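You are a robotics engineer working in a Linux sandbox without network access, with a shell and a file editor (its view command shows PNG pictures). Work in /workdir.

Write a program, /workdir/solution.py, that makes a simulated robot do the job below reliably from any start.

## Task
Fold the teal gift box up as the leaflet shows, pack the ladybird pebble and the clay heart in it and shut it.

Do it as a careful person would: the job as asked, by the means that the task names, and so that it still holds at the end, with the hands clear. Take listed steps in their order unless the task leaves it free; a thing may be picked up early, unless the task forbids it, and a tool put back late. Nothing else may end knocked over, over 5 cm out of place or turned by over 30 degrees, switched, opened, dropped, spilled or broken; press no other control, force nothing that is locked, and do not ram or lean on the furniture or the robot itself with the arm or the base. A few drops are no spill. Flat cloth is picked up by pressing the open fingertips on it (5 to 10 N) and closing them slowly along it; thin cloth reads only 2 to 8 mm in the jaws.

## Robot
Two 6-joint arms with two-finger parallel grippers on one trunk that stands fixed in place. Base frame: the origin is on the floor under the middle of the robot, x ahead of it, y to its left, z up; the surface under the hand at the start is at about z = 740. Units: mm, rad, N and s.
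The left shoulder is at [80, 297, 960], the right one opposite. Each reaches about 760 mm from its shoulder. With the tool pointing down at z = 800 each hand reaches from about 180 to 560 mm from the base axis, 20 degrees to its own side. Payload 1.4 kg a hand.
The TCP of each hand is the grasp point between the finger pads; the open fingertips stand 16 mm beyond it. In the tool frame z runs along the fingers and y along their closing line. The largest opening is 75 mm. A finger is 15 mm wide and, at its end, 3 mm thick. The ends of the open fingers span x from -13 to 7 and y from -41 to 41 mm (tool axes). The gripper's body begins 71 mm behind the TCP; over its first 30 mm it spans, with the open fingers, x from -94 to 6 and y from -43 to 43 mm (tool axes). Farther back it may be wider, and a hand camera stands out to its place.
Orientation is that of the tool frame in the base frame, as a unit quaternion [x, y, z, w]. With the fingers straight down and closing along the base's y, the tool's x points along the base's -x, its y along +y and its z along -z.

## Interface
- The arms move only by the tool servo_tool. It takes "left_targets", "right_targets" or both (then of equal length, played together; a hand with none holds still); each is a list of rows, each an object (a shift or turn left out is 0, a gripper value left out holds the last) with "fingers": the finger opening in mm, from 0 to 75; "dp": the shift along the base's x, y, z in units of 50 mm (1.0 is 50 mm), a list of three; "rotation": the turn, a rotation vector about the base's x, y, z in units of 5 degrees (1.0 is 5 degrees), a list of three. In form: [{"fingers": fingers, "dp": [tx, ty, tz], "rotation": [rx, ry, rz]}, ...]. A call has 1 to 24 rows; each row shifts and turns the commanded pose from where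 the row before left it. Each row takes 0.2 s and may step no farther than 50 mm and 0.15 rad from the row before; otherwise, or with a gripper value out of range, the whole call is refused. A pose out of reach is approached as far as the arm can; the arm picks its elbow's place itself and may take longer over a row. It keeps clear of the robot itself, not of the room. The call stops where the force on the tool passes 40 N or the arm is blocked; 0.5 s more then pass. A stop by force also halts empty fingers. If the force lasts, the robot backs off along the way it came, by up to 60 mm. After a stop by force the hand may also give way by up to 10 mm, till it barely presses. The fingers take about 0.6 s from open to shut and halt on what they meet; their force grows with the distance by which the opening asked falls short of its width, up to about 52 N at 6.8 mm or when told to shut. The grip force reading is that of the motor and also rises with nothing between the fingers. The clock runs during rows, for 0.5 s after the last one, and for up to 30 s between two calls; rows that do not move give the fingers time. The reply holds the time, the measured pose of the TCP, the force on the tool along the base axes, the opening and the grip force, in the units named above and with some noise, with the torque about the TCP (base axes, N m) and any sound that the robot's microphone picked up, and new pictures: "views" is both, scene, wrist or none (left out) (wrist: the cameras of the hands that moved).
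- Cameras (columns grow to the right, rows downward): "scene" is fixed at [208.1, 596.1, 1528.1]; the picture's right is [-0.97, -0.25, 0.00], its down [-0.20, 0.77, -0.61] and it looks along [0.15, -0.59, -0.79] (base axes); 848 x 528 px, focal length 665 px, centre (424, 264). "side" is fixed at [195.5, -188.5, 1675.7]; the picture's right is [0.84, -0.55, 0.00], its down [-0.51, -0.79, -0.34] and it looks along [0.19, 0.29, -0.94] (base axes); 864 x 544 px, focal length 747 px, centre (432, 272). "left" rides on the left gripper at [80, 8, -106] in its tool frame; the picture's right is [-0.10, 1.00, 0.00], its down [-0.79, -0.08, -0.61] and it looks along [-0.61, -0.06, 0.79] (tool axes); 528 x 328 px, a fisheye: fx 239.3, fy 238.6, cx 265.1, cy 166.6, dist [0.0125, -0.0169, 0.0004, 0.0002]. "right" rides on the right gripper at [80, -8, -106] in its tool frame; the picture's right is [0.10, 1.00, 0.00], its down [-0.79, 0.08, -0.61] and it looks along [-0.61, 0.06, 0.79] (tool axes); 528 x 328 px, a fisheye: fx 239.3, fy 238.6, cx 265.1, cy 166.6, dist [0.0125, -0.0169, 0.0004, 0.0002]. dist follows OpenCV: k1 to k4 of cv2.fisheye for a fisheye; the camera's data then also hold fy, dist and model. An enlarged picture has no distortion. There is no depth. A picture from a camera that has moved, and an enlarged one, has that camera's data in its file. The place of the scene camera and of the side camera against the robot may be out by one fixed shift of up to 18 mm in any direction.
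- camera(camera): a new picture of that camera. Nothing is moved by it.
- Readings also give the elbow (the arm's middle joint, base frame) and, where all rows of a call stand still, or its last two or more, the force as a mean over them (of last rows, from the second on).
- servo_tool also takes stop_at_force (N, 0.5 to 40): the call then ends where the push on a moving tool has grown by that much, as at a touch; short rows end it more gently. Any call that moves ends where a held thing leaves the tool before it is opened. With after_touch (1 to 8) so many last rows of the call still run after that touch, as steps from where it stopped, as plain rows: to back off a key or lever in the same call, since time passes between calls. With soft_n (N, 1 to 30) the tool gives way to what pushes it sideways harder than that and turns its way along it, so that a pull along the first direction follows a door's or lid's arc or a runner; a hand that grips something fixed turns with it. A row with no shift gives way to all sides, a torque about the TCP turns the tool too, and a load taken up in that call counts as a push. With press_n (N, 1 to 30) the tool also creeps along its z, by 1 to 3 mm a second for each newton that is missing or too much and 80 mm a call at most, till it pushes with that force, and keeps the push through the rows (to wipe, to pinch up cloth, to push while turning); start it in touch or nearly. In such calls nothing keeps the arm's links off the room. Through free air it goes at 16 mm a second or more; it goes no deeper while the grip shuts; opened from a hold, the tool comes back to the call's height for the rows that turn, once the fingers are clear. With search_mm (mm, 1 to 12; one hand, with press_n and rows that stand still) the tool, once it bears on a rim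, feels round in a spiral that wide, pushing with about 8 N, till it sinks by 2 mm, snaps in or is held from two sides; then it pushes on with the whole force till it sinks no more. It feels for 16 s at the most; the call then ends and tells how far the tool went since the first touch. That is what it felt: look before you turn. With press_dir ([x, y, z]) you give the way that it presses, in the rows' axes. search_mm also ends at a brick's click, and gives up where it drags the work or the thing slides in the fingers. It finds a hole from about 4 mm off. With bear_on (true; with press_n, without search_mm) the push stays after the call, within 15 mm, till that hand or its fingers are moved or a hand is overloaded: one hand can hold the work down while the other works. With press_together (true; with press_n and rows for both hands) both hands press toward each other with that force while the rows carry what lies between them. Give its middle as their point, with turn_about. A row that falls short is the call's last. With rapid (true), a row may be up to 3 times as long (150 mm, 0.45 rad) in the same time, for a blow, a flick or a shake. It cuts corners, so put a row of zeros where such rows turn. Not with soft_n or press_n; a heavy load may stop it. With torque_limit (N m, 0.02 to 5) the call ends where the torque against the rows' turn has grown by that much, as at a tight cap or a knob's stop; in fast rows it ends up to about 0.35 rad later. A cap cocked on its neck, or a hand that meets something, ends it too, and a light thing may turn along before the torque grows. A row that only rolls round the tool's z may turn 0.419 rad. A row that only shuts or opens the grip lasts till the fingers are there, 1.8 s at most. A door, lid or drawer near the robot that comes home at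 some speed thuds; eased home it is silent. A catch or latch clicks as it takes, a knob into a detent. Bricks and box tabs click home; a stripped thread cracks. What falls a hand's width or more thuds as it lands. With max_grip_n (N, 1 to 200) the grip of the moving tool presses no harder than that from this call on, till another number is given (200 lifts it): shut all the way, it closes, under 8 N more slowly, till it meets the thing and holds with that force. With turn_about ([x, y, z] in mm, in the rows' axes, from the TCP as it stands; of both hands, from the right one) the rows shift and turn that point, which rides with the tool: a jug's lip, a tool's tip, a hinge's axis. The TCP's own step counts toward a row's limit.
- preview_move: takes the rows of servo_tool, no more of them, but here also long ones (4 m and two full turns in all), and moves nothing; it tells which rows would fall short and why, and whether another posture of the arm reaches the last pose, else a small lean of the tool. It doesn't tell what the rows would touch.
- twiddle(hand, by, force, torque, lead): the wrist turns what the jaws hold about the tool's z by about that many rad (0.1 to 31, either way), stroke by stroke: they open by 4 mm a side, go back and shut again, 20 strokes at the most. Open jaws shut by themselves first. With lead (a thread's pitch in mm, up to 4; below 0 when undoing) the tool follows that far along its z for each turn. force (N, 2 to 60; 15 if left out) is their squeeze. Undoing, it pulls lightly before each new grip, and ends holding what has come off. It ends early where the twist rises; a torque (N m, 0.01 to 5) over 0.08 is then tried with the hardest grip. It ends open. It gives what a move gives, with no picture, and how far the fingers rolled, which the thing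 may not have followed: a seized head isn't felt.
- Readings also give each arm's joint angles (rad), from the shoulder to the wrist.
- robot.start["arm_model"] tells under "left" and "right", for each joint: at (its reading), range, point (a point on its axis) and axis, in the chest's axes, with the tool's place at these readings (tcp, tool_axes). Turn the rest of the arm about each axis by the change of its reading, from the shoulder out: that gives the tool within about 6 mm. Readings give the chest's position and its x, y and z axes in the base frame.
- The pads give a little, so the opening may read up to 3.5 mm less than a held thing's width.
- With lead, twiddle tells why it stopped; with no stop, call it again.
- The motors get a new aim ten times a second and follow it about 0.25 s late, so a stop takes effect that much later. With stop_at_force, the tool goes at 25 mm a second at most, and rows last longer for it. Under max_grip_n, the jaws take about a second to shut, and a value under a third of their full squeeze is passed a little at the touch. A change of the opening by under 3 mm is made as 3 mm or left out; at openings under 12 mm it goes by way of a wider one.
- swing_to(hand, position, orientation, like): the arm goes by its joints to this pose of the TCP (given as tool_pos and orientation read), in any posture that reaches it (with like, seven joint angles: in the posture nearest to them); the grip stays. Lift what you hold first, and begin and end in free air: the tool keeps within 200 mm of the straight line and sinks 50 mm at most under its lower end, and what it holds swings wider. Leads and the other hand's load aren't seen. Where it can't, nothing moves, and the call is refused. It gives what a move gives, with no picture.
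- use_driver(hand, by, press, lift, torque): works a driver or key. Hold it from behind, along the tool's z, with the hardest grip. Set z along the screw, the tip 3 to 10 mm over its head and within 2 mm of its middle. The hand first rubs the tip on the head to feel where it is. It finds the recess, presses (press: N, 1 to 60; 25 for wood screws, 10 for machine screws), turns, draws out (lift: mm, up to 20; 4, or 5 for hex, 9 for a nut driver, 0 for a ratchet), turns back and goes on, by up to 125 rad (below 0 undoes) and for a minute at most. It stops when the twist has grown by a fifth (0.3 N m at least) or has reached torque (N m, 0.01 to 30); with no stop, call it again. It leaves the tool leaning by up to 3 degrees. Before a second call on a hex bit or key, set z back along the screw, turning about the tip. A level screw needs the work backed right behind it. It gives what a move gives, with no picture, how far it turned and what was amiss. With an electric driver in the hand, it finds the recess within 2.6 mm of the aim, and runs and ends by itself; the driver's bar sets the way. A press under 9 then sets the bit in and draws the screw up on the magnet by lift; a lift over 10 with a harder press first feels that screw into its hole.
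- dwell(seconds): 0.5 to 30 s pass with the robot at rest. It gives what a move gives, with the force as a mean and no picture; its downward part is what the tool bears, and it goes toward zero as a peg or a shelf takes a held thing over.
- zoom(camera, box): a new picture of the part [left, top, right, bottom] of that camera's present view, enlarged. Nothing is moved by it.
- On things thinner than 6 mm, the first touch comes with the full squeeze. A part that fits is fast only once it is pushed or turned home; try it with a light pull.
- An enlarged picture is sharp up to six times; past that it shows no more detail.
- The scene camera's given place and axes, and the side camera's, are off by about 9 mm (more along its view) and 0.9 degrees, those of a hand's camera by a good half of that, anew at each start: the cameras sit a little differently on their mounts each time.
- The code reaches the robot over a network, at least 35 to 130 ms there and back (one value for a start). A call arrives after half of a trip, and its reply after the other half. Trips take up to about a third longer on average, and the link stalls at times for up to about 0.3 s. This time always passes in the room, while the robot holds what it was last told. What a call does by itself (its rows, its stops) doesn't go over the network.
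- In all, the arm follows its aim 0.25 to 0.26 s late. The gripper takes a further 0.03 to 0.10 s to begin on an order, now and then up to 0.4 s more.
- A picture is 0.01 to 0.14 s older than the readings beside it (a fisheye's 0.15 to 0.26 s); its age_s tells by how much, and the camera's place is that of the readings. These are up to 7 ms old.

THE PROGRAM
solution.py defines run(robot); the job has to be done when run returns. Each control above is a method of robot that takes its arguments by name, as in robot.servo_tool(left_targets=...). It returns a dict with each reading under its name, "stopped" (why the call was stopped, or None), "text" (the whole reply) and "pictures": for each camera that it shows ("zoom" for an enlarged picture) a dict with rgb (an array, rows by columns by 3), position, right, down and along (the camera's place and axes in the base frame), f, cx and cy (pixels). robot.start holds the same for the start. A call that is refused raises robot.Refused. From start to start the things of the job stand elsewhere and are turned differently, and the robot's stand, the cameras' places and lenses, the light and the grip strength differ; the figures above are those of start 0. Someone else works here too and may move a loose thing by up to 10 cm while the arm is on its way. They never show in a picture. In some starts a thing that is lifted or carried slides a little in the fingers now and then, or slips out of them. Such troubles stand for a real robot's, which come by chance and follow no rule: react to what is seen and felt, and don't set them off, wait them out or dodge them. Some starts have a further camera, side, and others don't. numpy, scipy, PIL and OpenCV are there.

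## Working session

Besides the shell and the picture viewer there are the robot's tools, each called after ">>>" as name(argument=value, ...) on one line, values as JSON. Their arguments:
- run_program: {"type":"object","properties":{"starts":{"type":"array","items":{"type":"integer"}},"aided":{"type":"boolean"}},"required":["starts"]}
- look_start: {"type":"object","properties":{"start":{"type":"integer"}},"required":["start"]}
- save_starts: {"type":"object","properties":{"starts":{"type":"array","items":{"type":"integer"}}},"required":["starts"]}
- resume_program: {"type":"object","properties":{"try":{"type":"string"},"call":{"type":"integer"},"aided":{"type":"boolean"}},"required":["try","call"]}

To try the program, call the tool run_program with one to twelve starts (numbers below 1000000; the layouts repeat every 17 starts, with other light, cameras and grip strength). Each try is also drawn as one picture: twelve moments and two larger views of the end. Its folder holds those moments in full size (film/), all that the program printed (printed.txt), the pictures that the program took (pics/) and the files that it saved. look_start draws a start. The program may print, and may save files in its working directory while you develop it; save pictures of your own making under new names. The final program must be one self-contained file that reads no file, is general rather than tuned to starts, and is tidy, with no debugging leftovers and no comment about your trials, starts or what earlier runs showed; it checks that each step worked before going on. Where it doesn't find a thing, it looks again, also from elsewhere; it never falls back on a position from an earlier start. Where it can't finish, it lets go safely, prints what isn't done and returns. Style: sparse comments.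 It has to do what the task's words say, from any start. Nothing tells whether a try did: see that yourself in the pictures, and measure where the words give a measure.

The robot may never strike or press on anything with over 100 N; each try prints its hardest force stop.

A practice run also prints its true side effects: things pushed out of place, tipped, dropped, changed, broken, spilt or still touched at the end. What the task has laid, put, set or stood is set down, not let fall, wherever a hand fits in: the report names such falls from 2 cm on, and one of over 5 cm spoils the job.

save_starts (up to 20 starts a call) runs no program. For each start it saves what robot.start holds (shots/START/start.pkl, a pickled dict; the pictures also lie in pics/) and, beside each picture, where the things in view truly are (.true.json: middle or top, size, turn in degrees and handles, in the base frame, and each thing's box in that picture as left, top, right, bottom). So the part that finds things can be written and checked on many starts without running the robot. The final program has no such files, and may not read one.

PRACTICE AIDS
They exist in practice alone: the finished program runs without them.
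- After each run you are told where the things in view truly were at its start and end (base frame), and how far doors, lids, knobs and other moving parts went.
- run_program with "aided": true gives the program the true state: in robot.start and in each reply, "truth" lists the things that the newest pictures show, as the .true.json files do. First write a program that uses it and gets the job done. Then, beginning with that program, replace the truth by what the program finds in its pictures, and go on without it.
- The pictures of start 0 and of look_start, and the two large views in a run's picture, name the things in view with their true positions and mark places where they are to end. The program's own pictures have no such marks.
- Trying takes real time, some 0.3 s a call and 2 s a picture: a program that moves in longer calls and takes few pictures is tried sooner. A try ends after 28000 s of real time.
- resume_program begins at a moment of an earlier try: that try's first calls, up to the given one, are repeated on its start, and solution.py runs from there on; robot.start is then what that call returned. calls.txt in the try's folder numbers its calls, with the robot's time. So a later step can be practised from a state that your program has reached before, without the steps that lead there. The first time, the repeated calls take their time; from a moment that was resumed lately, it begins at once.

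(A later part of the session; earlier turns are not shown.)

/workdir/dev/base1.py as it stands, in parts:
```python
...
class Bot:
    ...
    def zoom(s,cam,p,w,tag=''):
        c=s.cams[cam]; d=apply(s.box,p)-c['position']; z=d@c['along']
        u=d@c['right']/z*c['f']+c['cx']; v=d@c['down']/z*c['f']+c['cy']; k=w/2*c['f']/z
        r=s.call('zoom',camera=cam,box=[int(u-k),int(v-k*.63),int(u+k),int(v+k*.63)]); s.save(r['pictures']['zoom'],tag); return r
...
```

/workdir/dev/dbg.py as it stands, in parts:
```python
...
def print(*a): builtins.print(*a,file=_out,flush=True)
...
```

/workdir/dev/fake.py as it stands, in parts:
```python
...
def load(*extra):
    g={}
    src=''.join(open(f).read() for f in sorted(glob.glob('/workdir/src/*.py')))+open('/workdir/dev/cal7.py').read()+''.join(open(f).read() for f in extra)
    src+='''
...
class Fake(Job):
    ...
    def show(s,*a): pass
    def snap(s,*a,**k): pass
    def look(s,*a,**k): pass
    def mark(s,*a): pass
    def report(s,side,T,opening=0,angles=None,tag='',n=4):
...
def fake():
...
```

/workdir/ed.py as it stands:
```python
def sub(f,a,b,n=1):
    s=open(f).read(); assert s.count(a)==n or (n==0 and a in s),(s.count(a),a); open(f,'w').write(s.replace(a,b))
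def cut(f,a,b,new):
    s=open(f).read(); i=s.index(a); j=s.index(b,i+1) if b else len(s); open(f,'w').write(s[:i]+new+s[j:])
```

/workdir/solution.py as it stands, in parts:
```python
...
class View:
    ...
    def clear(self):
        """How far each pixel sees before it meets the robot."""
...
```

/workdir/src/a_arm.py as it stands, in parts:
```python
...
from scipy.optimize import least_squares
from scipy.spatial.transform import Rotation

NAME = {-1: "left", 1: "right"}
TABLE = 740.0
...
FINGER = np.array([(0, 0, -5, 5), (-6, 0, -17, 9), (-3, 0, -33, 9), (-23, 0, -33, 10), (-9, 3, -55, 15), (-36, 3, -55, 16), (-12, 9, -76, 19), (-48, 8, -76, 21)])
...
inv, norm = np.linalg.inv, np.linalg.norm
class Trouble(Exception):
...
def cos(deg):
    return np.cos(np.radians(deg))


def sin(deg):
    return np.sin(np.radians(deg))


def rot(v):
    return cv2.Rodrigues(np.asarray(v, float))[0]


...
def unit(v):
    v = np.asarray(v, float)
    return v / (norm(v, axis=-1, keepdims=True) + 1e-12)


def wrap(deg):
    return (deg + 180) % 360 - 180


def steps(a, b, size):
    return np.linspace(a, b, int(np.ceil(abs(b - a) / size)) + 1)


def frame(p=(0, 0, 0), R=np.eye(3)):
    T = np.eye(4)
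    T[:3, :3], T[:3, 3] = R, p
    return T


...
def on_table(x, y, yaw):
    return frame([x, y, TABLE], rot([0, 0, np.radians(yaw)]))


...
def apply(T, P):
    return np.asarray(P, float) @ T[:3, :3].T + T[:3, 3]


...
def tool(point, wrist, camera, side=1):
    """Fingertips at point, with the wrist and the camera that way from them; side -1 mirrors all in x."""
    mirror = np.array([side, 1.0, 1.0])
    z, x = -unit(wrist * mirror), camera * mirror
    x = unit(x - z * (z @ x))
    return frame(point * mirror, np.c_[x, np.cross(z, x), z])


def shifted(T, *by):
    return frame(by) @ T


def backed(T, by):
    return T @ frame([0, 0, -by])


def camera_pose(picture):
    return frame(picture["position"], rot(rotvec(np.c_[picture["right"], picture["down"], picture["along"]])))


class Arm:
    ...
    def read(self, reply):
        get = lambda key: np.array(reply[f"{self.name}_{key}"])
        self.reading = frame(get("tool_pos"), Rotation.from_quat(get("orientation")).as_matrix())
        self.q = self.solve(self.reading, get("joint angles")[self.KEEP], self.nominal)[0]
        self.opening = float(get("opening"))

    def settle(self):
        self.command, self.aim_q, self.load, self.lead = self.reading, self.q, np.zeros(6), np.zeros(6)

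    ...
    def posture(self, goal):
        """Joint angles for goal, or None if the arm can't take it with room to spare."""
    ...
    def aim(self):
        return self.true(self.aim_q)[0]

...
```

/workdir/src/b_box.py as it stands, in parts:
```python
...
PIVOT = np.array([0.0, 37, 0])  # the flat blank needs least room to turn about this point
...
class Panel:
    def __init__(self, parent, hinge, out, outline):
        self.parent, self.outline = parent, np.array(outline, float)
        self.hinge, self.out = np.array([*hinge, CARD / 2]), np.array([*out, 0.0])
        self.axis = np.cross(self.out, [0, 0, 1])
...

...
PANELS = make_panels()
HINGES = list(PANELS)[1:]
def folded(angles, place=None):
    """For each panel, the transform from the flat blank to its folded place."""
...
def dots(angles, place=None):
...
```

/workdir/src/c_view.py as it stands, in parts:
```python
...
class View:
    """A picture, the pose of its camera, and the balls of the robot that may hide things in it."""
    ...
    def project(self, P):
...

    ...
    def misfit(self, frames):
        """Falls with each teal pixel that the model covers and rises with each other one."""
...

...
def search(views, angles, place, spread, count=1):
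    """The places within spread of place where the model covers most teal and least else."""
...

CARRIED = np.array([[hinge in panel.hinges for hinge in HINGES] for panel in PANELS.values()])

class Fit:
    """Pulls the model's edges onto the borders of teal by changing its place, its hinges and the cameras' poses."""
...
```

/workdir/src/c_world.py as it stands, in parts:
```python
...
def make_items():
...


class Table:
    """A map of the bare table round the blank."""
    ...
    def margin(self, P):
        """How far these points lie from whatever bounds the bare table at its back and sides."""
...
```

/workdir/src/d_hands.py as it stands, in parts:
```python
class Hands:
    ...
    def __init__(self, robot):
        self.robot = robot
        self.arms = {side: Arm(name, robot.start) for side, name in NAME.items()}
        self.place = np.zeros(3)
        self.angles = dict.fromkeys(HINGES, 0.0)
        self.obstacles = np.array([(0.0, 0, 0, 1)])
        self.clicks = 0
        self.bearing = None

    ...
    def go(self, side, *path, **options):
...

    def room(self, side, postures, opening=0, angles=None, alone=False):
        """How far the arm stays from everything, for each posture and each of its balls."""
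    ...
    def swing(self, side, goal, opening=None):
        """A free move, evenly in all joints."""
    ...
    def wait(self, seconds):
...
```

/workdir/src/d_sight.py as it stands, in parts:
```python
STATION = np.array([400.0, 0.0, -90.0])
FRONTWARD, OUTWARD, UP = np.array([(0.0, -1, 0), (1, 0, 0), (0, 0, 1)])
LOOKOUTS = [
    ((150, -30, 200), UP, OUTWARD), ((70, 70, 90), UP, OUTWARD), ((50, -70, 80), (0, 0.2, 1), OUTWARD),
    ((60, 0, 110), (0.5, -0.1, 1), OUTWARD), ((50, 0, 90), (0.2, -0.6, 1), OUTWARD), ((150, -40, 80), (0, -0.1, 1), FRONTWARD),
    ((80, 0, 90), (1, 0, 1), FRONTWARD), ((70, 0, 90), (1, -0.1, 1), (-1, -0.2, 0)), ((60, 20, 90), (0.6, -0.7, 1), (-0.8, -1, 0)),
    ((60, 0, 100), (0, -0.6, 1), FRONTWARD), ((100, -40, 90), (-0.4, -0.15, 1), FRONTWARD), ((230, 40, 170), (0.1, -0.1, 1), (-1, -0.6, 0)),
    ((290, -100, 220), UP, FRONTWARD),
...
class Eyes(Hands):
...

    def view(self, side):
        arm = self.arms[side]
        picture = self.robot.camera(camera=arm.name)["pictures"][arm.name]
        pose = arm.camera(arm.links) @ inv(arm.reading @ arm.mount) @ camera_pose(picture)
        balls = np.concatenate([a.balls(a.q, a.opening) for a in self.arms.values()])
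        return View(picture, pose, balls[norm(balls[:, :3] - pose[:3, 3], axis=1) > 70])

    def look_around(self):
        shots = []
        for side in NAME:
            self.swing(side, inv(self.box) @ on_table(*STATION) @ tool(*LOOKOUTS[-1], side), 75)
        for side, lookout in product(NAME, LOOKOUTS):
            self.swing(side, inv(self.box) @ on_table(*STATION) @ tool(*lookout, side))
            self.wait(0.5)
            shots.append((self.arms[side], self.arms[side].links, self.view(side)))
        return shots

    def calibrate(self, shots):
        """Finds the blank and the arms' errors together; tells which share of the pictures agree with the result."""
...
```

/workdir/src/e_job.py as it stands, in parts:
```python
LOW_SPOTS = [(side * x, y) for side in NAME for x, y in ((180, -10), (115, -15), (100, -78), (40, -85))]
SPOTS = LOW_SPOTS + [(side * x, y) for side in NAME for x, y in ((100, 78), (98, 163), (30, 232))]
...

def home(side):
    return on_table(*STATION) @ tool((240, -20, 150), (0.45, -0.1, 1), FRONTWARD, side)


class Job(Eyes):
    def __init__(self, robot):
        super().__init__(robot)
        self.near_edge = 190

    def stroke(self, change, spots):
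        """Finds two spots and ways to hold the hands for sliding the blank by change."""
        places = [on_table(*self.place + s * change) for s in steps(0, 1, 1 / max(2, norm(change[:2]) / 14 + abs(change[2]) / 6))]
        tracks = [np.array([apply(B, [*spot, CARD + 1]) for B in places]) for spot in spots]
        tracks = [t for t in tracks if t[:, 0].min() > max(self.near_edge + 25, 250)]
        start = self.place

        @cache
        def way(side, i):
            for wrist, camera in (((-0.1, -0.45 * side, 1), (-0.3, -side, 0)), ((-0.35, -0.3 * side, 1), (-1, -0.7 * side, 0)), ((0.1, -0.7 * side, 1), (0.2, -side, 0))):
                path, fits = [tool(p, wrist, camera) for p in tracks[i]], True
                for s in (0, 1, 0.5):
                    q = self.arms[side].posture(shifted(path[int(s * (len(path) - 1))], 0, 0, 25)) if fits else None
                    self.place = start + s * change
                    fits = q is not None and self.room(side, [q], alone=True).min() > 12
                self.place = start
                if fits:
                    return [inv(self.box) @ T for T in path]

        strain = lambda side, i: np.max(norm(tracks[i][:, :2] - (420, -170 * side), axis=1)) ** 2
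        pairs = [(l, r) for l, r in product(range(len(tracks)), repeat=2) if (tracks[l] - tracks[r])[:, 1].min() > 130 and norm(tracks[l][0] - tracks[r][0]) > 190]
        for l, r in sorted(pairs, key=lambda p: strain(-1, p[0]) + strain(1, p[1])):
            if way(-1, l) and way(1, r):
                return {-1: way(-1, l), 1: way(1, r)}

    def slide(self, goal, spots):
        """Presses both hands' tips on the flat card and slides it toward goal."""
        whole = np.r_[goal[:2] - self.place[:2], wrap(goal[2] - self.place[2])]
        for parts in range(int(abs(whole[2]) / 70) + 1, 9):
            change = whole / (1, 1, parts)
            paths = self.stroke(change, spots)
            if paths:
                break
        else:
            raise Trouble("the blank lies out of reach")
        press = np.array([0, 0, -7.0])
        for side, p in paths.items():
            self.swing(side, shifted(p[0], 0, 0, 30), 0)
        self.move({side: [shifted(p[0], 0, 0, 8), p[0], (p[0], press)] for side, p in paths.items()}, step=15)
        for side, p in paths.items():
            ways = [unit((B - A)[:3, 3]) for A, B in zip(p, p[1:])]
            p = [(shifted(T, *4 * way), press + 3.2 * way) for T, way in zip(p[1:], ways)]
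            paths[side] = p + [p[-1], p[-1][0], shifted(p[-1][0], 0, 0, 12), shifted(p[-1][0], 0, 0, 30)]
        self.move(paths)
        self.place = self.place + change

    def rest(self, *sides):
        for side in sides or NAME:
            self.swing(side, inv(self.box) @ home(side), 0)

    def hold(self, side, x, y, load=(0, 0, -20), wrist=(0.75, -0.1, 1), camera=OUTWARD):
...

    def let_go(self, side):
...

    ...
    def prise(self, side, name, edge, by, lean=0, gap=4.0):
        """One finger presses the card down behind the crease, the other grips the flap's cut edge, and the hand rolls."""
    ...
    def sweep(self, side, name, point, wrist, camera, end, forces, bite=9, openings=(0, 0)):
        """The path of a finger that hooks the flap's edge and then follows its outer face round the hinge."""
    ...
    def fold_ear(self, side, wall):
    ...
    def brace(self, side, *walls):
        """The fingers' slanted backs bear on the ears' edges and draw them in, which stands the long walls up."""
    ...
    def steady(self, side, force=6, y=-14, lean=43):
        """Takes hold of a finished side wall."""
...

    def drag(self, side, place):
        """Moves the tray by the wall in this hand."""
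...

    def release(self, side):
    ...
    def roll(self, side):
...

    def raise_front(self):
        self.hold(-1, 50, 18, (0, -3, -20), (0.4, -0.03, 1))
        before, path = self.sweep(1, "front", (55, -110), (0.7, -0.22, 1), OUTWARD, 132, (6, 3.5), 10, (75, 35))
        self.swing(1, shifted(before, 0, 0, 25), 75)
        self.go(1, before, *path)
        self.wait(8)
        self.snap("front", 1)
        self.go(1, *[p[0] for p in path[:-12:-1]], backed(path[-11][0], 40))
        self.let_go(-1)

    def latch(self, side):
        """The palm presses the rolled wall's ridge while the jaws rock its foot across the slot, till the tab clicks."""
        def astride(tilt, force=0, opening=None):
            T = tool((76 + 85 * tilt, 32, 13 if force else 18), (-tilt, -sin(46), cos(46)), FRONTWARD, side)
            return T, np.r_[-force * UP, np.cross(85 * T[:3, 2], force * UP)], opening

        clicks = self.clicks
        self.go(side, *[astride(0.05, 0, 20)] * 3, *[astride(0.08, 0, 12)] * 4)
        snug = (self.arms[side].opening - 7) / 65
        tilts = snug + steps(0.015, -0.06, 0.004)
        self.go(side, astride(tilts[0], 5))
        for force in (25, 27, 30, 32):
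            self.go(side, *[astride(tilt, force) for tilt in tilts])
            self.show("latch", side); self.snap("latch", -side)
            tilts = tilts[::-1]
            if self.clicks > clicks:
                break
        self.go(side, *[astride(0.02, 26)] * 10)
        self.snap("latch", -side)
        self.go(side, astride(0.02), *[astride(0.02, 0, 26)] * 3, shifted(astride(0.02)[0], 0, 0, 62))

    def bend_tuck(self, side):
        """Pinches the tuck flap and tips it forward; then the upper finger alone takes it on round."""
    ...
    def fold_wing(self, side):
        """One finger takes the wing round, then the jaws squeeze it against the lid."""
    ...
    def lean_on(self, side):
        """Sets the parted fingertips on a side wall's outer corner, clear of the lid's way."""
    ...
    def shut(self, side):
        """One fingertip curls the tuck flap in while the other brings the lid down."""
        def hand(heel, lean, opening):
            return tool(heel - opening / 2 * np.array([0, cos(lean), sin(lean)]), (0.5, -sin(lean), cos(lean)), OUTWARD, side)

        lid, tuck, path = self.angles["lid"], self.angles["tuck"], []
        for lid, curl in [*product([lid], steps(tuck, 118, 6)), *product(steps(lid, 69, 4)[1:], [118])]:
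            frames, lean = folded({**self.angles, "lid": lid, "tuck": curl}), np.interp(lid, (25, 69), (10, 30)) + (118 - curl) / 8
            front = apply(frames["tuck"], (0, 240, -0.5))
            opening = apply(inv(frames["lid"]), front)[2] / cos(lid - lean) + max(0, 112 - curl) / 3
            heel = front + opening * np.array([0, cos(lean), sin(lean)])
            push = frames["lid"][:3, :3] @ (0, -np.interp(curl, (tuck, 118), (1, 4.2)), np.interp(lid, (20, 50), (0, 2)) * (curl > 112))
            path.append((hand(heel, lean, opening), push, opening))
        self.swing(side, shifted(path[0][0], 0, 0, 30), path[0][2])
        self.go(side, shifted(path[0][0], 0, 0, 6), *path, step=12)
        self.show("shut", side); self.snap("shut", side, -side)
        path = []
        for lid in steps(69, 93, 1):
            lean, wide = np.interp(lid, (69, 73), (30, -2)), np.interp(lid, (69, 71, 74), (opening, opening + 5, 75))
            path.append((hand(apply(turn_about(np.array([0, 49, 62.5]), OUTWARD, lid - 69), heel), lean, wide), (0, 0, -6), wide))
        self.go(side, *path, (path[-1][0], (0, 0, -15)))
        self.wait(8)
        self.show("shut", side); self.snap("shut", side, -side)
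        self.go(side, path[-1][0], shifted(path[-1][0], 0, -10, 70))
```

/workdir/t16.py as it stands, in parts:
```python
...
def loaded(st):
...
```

View /workdir/v/m.png

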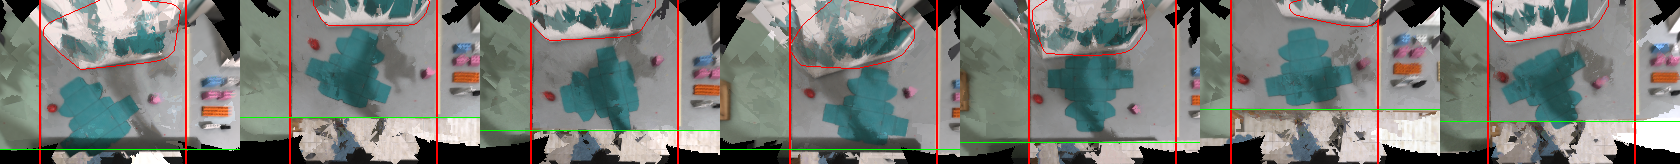

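```bash
cd /workdir && cp src/e_job.py v/e_job_old.py && python3 - <<'E'
from ed import *
f='src/c_view.py'
sub(f,'CARRIED = ','''def descend(views, place, angles, moved):
    """Changes the place and the moved hinges one at a time till the model's teal best covers that in the views."""
    def cost(change):
        frames = folded({**angles, **{name: angles[name] + by for name, by in zip(moved, change[3:])}}, place + change[:3])
        return sum(view.misfit(frames) for view in views) + 0.4 * np.abs(change).sum()

    change = np.zeros(3 + len(moved))
    for shifts, swings in (((-8, -4, 0, 4, 8), range(-24, 25, 4)), ((-4, -2, 0, 2, 4), range(-8, 9, 2)), ((-1, 0, 1), (-2, 0, 2))):
        for k, way in enumerate(np.eye(len(change))):
            change = min((change + way * by / (1 + (k == 2)) for by in (shifts if k < 3 else swings)), key=cost)
    return cost(change), place + change[:3], {**angles, **{name: angles[name] + by for name, by in zip(moved, change[3:])}}


CARRIED = ''')
f='src/d_sight.py'
cut(f,'    def view(self','    def look_around','''    def __init__(self, robot):
        super().__init__(robot)
        self.place, self.items, self.table = STATION, make_items(), None
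        self.lenses = {side: View(robot.start["pictures"][name], np.eye(4), []) for side, name in NAME.items()}

    @property
    def obstacles(self):
        balls = [(*item.place[:2], TABLE, 27) for item in self.items.values() if item.place is not None]
        return np.array([(0, 0, 0, 1), *balls, *(self.table.balls if self.table else ())])

    def view(self, side, subject=None):
        """A hand's picture, enlarged on the points of subject if they take up only a part of it."""
        arm, lens, picture = self.arms[side], self.lenses[side], None
        if subject is not None:
            pixels = np.clip(lens.project(apply(inv(arm.camera(arm.links)), subject)), 0, lens.size)
            half = max(np.ptp(pixels, axis=0).max() / 2 + 14, 70)
            if half < 150:
                middle = np.clip((pixels.min(0) + pixels.max(0)) / 2, half, lens.size - half)
                picture = self.robot.zoom(camera=arm.name, box=[int(p) for p in (*middle - half, *middle + half)])["pictures"]["zoom"]
        picture = picture or self.robot.camera(camera=arm.name)["pictures"][arm.name]
        pose = arm.camera(arm.links) @ inv(arm.reading @ arm.mount) @ camera_pose(picture)
        balls = np.concatenate([a.balls(a.q, a.opening) for a in self.arms.values()])
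        return View(picture, pose, balls[norm(balls[:, :3] - pose[:3, 3], axis=1) > 70])

    def visit(self, side, lookout, opening=None):
        self.swing(side, inv(self.box) @ on_table(*STATION) @ tool(*lookout, side), opening)

''')
sub(f,'self.swing(side, inv(self.box) @ on_table(*STATION) @ tool(*LOOKOUTS[-1], side), 75)','self.visit(side, LOOKOUTS[-1], 75)')
sub(f,'            self.swing(side, inv(self.box) @ on_table(*STATION) @ tool(*lookout, side))','            self.visit(side, lookout)')
open(f,'a').write('''
    def survey(self):
        shots = self.look_around()
        if self.calibrate(shots) > 0.8:
            views = [view for *_, view in shots]
            self.table = Table(views, self.place)
            for item in self.items.values():
                self.spot(item, views)

    def track(self, views, places, guesses):
        moved = [name for name in HINGES if any(name in guess for guess in guesses)]
        _, place, angles = min((descend(views, place, {**self.angles, **guess}, moved) for place, guess in product(places, guesses)), key=lambda found: found[0])
        spread = [5, 5, 2] + [6 if name in moved else 0.3 + 1.5 * (angles[name] > 3) for name in HINGES]
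        return Fit(views, place, angles, spread, (0.7, 0.003), (8, 5, 3))

    def look(self, *guesses, spread=None):
        """Measures the box anew. guesses: hinge angles that may hold by now; spread: how far it may have slid."""
        guesses = guesses or [{}]
        shown = ["base", "front", "back"] + [name for name, panel in PANELS.items() if any(hinge in guesses[0] for hinge in panel.hinges)]
        subject = np.concatenate([apply(folded({**self.angles, **guess}, self.place)[name], PANELS[name].corners) for guess, name in product(guesses, shown)])
        self.wait(0.5)
        for spread in (spread, (130, 130, 42)):
            views = [self.view(side, None if spread else subject) for side in NAME]
            fit = self.track(views, search(views, {**self.angles, **guesses[0]}, self.place, spread, 3) if spread else [self.place], guesses)
            if fit.share > 0.5:
                self.place, self.angles = fit.place, fit.angles
                return
        raise Trouble("the box isn't to be made out")

    def spot(self, item, views):
        sightings = [(fit - 0.1 * (self.table.margin(place)[0] < -15), *place) for view in views for fit, *place in item.sightings(view)]
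        fit, *place = max(sightings, default=[0])
        if fit > 0.8:
            item.place = np.array(place)
        return fit > 0.8

    def roomy(self, side, poses, opening):
        """Whether the arm can take all these poses with its hand and links clear of things."""
        postures = [self.arms[side].posture(T) for T in poses]
        return all(q is not None for q in postures) and self.room(side, postures, opening)[:, 2 * len(FINGER):].min() > 8

    def peer(self, item):
        """Looks down on where the item was last seen."""
        for _ in range(3):
            x, y, _ = item.place
            near = -1 if y > 0 else 1
            for lean, side, turn in product((0, 15, 30), (near, -near), (180, 135, 90, 45)):
                toward = unit((self.arms[side].point[0] - (x, y, 0)) * (1, 1, 0))
                T = tool((x, y, TABLE), cos(lean) * UP + sin(lean) * toward, (cos(turn), -side * sin(turn), 0)) @ frame([-20, 0, -130])
                if self.roomy(side, [T], 0):
                    break
            else:
                return False
            self.swing(side, inv(self.box) @ T)
            self.wait(0.5)
            if not self.spot(item, [self.view(side)]):
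                return False
            if norm(item.place[:2] - (x, y)) < 50:
                return self.spot(item, [self.view(side, apply(on_table(*item.place), item.layers[0]))])

    def find(self, item):
        if item.place is not None and self.peer(item):
            return
        views = []
        for side in NAME:
            self.visit(side, LOOKOUTS[-1], 75)
        for side, lookout in product(NAME, LOOKOUTS[:2] + LOOKOUTS[-2:]):
            with suppress(Trouble):
                self.visit(side, (np.maximum(lookout[0], (170, -100, 130)), *lookout[1:]))
                self.wait(0.5)
                views.append(self.view(side))
        if not (self.spot(item, views) and self.peer(item)):
            raise Trouble(f"the {item.name} isn't to be seen")
''')
f='src/d_hands.py'
sub(f,'        self.obstacles = np.array([(0.0, 0, 0, 1)])\n','')
f='src/e_job.py'
cut(f,'def home(side)','    def stroke','''class Folder(Eyes):
    """The single moves that slide and fold the card."""

''')
sub(f,'self.near_edge','self.table.near_edge')
sub(f,'self.swing(side, inv(self.box) @ home(side), 0)','self.visit(side, ((240, -20, 150), (0.45, -0.1, 1), FRONTWARD), 0)')
cut(f,'        whole = np.r_[goal','            paths = self.stroke','''        turn = wrap(goal[2] - self.place[2])
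        for parts in range(int(abs(turn) / 70) + 1, 9):
            change = turned(goal, self.place[2] + turn / parts) - self.place
''')
cut(f,'    def raise_front','    def latch','''    def swing_wall(self, name, *sweep):
        before, path = self.sweep(1, name, *sweep)
        self.swing(1, shifted(before, 0, 0, 30), path[0][2])
        self.go(1, before, *path)
        self.wait(8)
        self.snap(name)
        back = [T for T, *_ in path[:-13:-1]]
        self.go(1, *back, backed(back[-1], 40))

''')
sub(f,'(0, 0, -6), wide))','(0, 0, -4), wide))'); sub(f,'(path[-1][0], (0, 0, -15))','(path[-1][0], (0, 0, -12))')
open('src/b_box.py','a').write('''

def corners(angles, place):
    return np.concatenate([apply(T, PANELS[name].corners) for name, T in folded(angles, place).items()])


def turned(place, yaw):
    return np.r_[apply(on_table(*place), PIVOT)[:2] - apply(on_table(0, 0, yaw), PIVOT)[:2], yaw]


def flap(side, *angles):
    return dict(zip([("outer", side), ("top", side), ("inner", side)], angles))
''')
E
cat > src/f_job.py <<'E'


WALLS = ("front", "back")


class Job(Folder):
    """The steps in their order, each one checked and tried again where need be."""

    def ensure(self, done, action, *arguments, tries=4):
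        why = "it didn't work out"
        for self.attempt in range(tries):
            if done():
                return
            try:
                action(*arguments)
            except Trouble as trouble:
                why = trouble
                print("trouble:", trouble)
                self.recover()
        if not done():
            raise Trouble(why)

    def clear_hands(self):
        for side, arm in self.arms.items():
            if self.aim(side)[2, 3] < 140:
                with suppress(Trouble):
                    self.go(side, *[(self.aim(side), (0, 0, 0), min(75, arm.opening + 12))] * 4, max_grip_n=200)
                    self.go(side, backed(self.aim(side), 40), shifted(backed(self.aim(side), 50), 0, 0, 20))
            with suppress(Trouble):
                self.rest(side)
        if self.bearing:
            self.resync(self.bearing)

    def recover(self):
        self.clear_hands()
        with suppress(Trouble):
            self.look({name: angle for name, angle in self.angles.items() if angle > 3})

    def plan_places(self):
        """Where the back wall is raised, with the lid still flat, and where the rest is folded."""
        def squeeze(angles, place, room):
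            return 6 * max(0, room - self.table.margin(corners(angles, place)).min(), self.table.near_edge + 65 - place[0])

        places = [STATION + (x, y, 0) for x, y in product(range(-120, 61, 10), range(-80, 81, 10))]
        self.station = min(places, key=lambda p: norm((p - STATION) * (5, 1, 0)) + squeeze({"back": 90}, p, 60))
        yaws = steps(self.place[2], STATION[2], 15)
        self.outset = min(places, key=lambda p: norm(p - self.station) + max(squeeze({}, turned(p, yaw), 20) for yaw in yaws))

    def leeway(self, P):
        """How far these points lie from where the card and the hands will pass."""
        places = [*np.linspace(self.place, self.outset, 5), self.station] + [turned(self.outset, yaw) for yaw in steps(self.place[2], STATION[2], 10)]
        card = np.concatenate([dots({}, place) for place in places])[:, :2]
        x, y, _ = np.abs(apply(inv(on_table(*self.station)), np.c_[P, 0 * P[:, 0]]) + (0, 20, 0)).T
        return np.minimum(KDTree(card).query(P)[0] - 12, np.maximum(x - 235, y - 80))

    def parking(self, item, free):
        P = Table.GRID[::2, ::2, :2].reshape(-1, 2)
        side = -1 if item.place[1] > 0 else 1
        P = P[(P[:, 0] > max(self.table.near_edge + 50, 290)) & (norm(P - self.arms[side].point[0, :2], axis=1) < 540)]
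        merit = np.minimum(np.minimum(free(P), self.table.margin(P) + 25), 62) - 0.02 * norm(P - (470, -300 * side), axis=1)
        return P[merit.argmax()]

    def grasps(self, item, leans):
        near = -1 if item.place[1] > 0 else 1
        for side, lean in product((near, -near), leans):
            poses = [on_table(*item.place) @ frame((x, y, 0), rot((0, 0, np.radians(turn + flip)))) @ tool((-2 * sin(lean), 0, 6), (sin(lean), 0, cos(lean)), OUTWARD)
                     for (x, y, turn), flip in product(item.grips, (0, 180))]
            for T in sorted(poses, key=lambda T: T[:2, 0] @ (1, side)):
                if self.roomy(side, [T, shifted(T, 0, 0, 50)], 66):
                    yield side, lean, T

    def carry(self, item, side, start, end, height):
        """Picks the item up and sets it down again; poses are in the robot's frame."""
        arm, start, end = self.arms[side], inv(self.box) @ start, inv(self.box) @ end
        self.rest(-side)
        self.swing(side, shifted(start, 0, 0, 45), 66)
        self.go(side, start, start, step=12)
        self.grip(side, 0, 14)
        if not 33 < arm.opening < 50:
            raise Trouble(f"the {item.name} wasn't caught")
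        self.go(side, shifted(start, 0, 0, 40), step=12, carrying=True)
        self.swing(side, backed(end, height), carrying=True)
        item.place = np.r_[(self.box @ end)[:2, 3], 0]
        self.go(side, backed(end, 6), end, (end, (0, 0, -2)), step=10, carrying=True)
        self.show("carry", side); self.snap("carry", side)
        self.go(side, *[(end, (0, 0, 0), arm.opening + 11)] * 4, backed(end, height), step=12, max_grip_n=200)

    def park(self, item, free):
        self.find(item)
        x, y = self.parking(item, free)
        for (side, lean, T), turn in product(list(self.grasps(item, (0, 20))), (150, 120, 90, 60)):
            camera = np.array([cos(turn), -side * sin(turn), 0])
            end = tool((x, y, T[2, 3]), cos(lean) * UP + sin(lean) * camera, camera)
            if self.roomy(side, [end, backed(end, 40)], 66):
                self.carry(item, side, T, end, 40)
                return self.find(item)
        raise Trouble(f"the {item.name} is out of reach")

    def pack(self, item, slot):
        self.find(item)
        for side, lean, T in self.grasps(item, (32, 22)):
            self.carry(item, side, T, self.box @ tool((26 * slot, 4, 9 + (32 - lean) / 3), (0, -sin(32), cos(32)), FRONTWARD), 85)
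            break
        else:
            self.park(item, lambda P: norm(P - self.place[:2], axis=1) - 160)
        self.rest()
        self.look()
        self.find(item)

    def inside(self, item):
        return item.place is not None and (np.abs(apply(inv(self.box), item.place)[:2]) < (55, 30)).all()

    def bring(self, goal, spots, tolerance):
        def push():
            miss = np.r_[goal[:2] - self.place[:2], wrap(goal[2] - self.place[2])]
            level = turned(goal, self.place[2])
            cramped = abs(miss[2]) > 25 and norm(level - self.place) > 35 and self.table.margin(apply(self.box, PIVOT))[0] < 235
            self.slide(level if cramped else goal + np.clip(0.2 * miss, -8, 8) * (1, 1, 0.4), spots)
            self.rest()
            self.look(spread=(40, 40, 18))

        self.ensure(lambda: norm(self.place[:2] - goal[:2]) < tolerance and abs(wrap(self.place[2] - goal[2])) < tolerance / 3, push, tries=10)

    def raise_back(self):
        self.hold(-1, 165, 10)
        if self.angles["back"] < 6:
            self.prise(1, "back", (90, 107.6), 33, gap=(3, 4.5, 2, 6)[self.attempt])
            self.rest(1)
            self.look({"back": 12})
        if self.angles["back"] > 5:
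            self.swing_wall("back", (80, 195), (0.8, -0.1, 1), OUTWARD, 138, (1.5, 1.2), 12)
        self.let_go(-1)
        self.rest()
        self.look({"back": 77, "lid": 0}, {})

    def raise_front(self):
        if self.angles["front"] < 7:
            self.prise(1, "front", (50, -110), 28 + 3 * self.attempt)
            self.rest(1)
            self.look({"front": 12})
        if self.angles["front"] > 6:
            self.hold(-1, 50, 18, (0, -3, -20), (0.4, -0.03, 1))
            self.swing_wall("front", (55, -110), (0.7, -0.22, 1), OUTWARD, 132, (6, 3.5), 10, (75, 35))
            self.let_go(-1)
            self.rest()
            self.look({"front": 75}, {})

    def lift(self, side):
        return apply(folded(self.angles)["inner", side], (side * 210.7, 0, 0))[2]

    def lift_flap(self, side):
        self.prise(side, ("inner", side), (side * 210.7, -25), 42, 12, (5, 7, 3.5, 8)[self.attempt])
        self.rest(side)
        self.look({("top", side): 5, ("inner", side): 8})

    def turn_ear(self, side, wall):
        if not self.arms[-side].load.any():
            self.hold(-side, 45, 0, wrist=(0.65, -0.1, 1))
        self.fold_ear(side, wall)
        self.rest(side)
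        self.look({wall: min(self.angles[wall], 64), (wall + " ear", side): 88}, {(wall + " ear", side): 45}, {})

    def lock_side(self, side):
        self.ensure(lambda: self.lift(side) > 7, self.lift_flap, side)
        if self.locked(-side):
            self.steady(-side)
            self.bear(-side, 6)
        else:
            self.brace(-side, *WALLS)
            self.bear(-side, 18)
        self.look({"front": 88, "back": 88}, {})
        self.roll(side)
        self.rest(side)
        if self.locked(-side):
            self.release(-side)
        else:
            self.let_go(-side)
        self.rest()
        self.resync(-side)
        ears = {(wall + " ear", side): 90 for wall in WALLS}
        self.look({"front": 89, "back": 89, **ears, **flap(side, 90, 91, 89)}, {"front": 65, "back": 65, **ears, **flap(side, 52, 37, 73)}, {"front": 62, "back": 62})

    def locked(self, side):
        outer, top, inner = (self.angles[name] for name in flap(side, 0, 0, 0))
        return outer > 82 and top + inner > 165

    def place_tray(self, place):
        self.steady(1, 0, 15, 35)
        self.drag(1, place)
        self.release(1)
        self.rest()
        self.look(spread=(20, 20, 9))

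    def hold_tray(self, side):
        if not self.arms[side].load.any():
            self.steady(side, 15)
            self.look()

    def turn_tuck(self):
        self.hold_tray(-1)
        self.bend_tuck(1)
        self.rest(1)
        self.look({"lid": 0, "tuck": 70}, {"tuck": 30}, {})

    def turn_wing(self, side):
        self.hold_tray(-side)
        self.fold_wing(side)
        self.rest(side)
        self.look({"lid": 0, ("wing", side): 98}, {("wing", side): 50}, {})

    def shut_lid(self):
        self.lean_on(-1)
        self.look()
        self.shut(1)
        self.let_go(-1)
        self.rest()
        self.look({"lid": 91, "tuck": 89}, {"lid": 50}, {})

    def prepare(self):
        self.ensure(lambda: self.table, self.survey, tries=3)
        self.plan_places()
        self.mark("survey")
        for item in self.items.values():
            with suppress(Trouble):
                self.ensure(lambda: item.place is not None and self.leeway(item.place[None, :2])[0] > 40, self.park, item, self.leeway, tries=2)
        self.rest()
        self.look()
        self.mark("parked")
        self.bring(self.outset, SPOTS, 24)

    def raise_walls(self):
        self.ensure(lambda: self.angles["back"] > 62, self.raise_back)
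        self.mark("back")
        self.bring(self.station, LOW_SPOTS, 12)
        self.mark("station")
        for side in NAME:
            self.ensure(lambda: self.lift(side) > 8, self.lift_flap, side)
        self.mark("flaps")
        self.ensure(lambda: self.angles["front"] > 62, self.raise_front)

    def turn_ears(self):
        for side in (1, -1):
            for wall in WALLS[::-1]:
                self.ensure(lambda: self.angles[wall + " ear", side] > 72, self.turn_ear, side, wall)
            self.let_go(-side)
            self.rest()
            self.look({wall: self.angles[wall] for wall in WALLS})

    def lock_sides(self):
        for side in (1, -1):
            self.ensure(lambda: self.locked(side), self.lock_side, side)
            self.mark("lock" + NAME[side])

    def pack_items(self):
        place = self.station + (40, 0, 0)
        self.ensure(lambda: norm((self.place - place) * (1, 0.5, 2)) < 16, self.place_tray, place)
        for slot, item in self.items.items():
            self.ensure(lambda: self.inside(item), self.pack, item, slot, tries=6)
        self.rest()
        self.look()

    def fold_lid(self):
        self.ensure(lambda: self.angles["tuck"] > 52, self.turn_tuck)
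        for side in (1, -1):
            self.ensure(lambda: self.angles["wing", side] > 88, self.turn_wing, side)
            self.release(-side)
            self.rest()
            self.look()

    def close(self):
        self.ensure(lambda: self.angles["lid"] > 86, self.shut_lid)

    STEPS = {
        prepare: "laying the blank ready", raise_walls: "raising the front and back walls", turn_ears: "folding the ears in",
        lock_sides: "locking the side walls", pack_items: "packing the pebble and the heart", fold_lid: "folding the lid's flaps", close: "shutting the lid",
    }
E
sed -i 's/^from scipy.spatial.transform/from scipy.spatial import KDTree\nfrom scipy.spatial.transform/' src/a_arm.py
python3 - <<'E'
from ed import *
f='dev/fake.py'
sub(f,"+open('/workdir/dev/cal7.py').read()","")
sub(f,'    def look(s,*a,**k): pass\n','''    def look(s,*a,**k): s.angles={**s.angles,**(a[0] if a else {})}
    def bear(s,*a): pass
    def resync(s,*a): pass
    def grip(s,side,o,force=0): s.arms[side].opening=40 if force==14 else o
    def recover(s): raise
''')
E
cat > t18.py <<'E'
from t16 import *
import traceback
G=np.stack(np.meshgrid(np.arange(-420,420,6),np.arange(300,-260,-6)),-1); ims=[]
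for st in sys.argv[1:]:
    j,views,truth=loaded(st); j.table=Table(views,j.place); t0=time.time()
    for a in j.arms.values(): a.settle()
    for it in j.items.values(): j.spot(it,views)
    p0=[it.place for it in j.items.values()]; j.view=lambda *a:0; j.spot=lambda *a:True; B=[]
    for a in j.arms.values():
        def tg(goal,load,a=a,f=a.target): r=f(goal,load); B.append(a.balls(a.aim_q,a.opening)); return r
        a.target=tg
    try:
        for step in j.STEPS:
            step(j)
            if step.__name__=='prepare': print(st,j.outset,j.station,*p0,*[(it.place[:2],j.leeway(it.place[None,:2]).round()) for it in j.items.values()]); B.clear()
            if step.__name__=='lock_sides':
                b=np.concatenate(B); b[:,:3]=apply(inv(on_table(*j.station)),b[:,:3]); b=b[b[:,2]-b[:,3]<50]; H=np.full(G.shape[:2],60.)
                for x,y,z,r in b: d=r*r-(G[...,0]-x)**2-(G[...,1]-y)**2; H=np.where(d>0,np.minimum(H,z-np.sqrt(abs(d))),H)
    except Trouble as e: print(st,step.__name__,e,[f.name for f in traceback.extract_tb(e.__traceback__)][2:])
    print(j.rows,round(time.time()-t0))
im=cv2.resize(np.uint8(np.dstack([(H>15)*255,(H>28)*255,(H>40)*100+100])),None,fx=4,fy=4,interpolation=0)
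for x in range(-400,401,100): cv2.line(im,(int((x+420)/1.5),0),(int((x+420)/1.5),999),0); cv2.line(im,(0,int((300-x)/1.5)),(999,int((300-x)/1.5)),0)
cv2.imwrite('v/m.png',im)
E
rm -f v/m.png; export OMP_NUM_THREADS=1 OPENBLAS_NUM_THREADS=1; python3 t18.py 0 1 4 8 10 11 16
```

```text
Traceback (most recent call last):
  File "/workdir/t18.py", line 14, in <module>
    step(j)
    ~~~~^^^
  File "all", line 1377, in prepare
  File "all", line 1167, in ensure
  File "all", line 1247, in park
  File "all", line 1234, in carry
TypeError: Hands.swing() got an unexpected keyword argument 'carrying'
```

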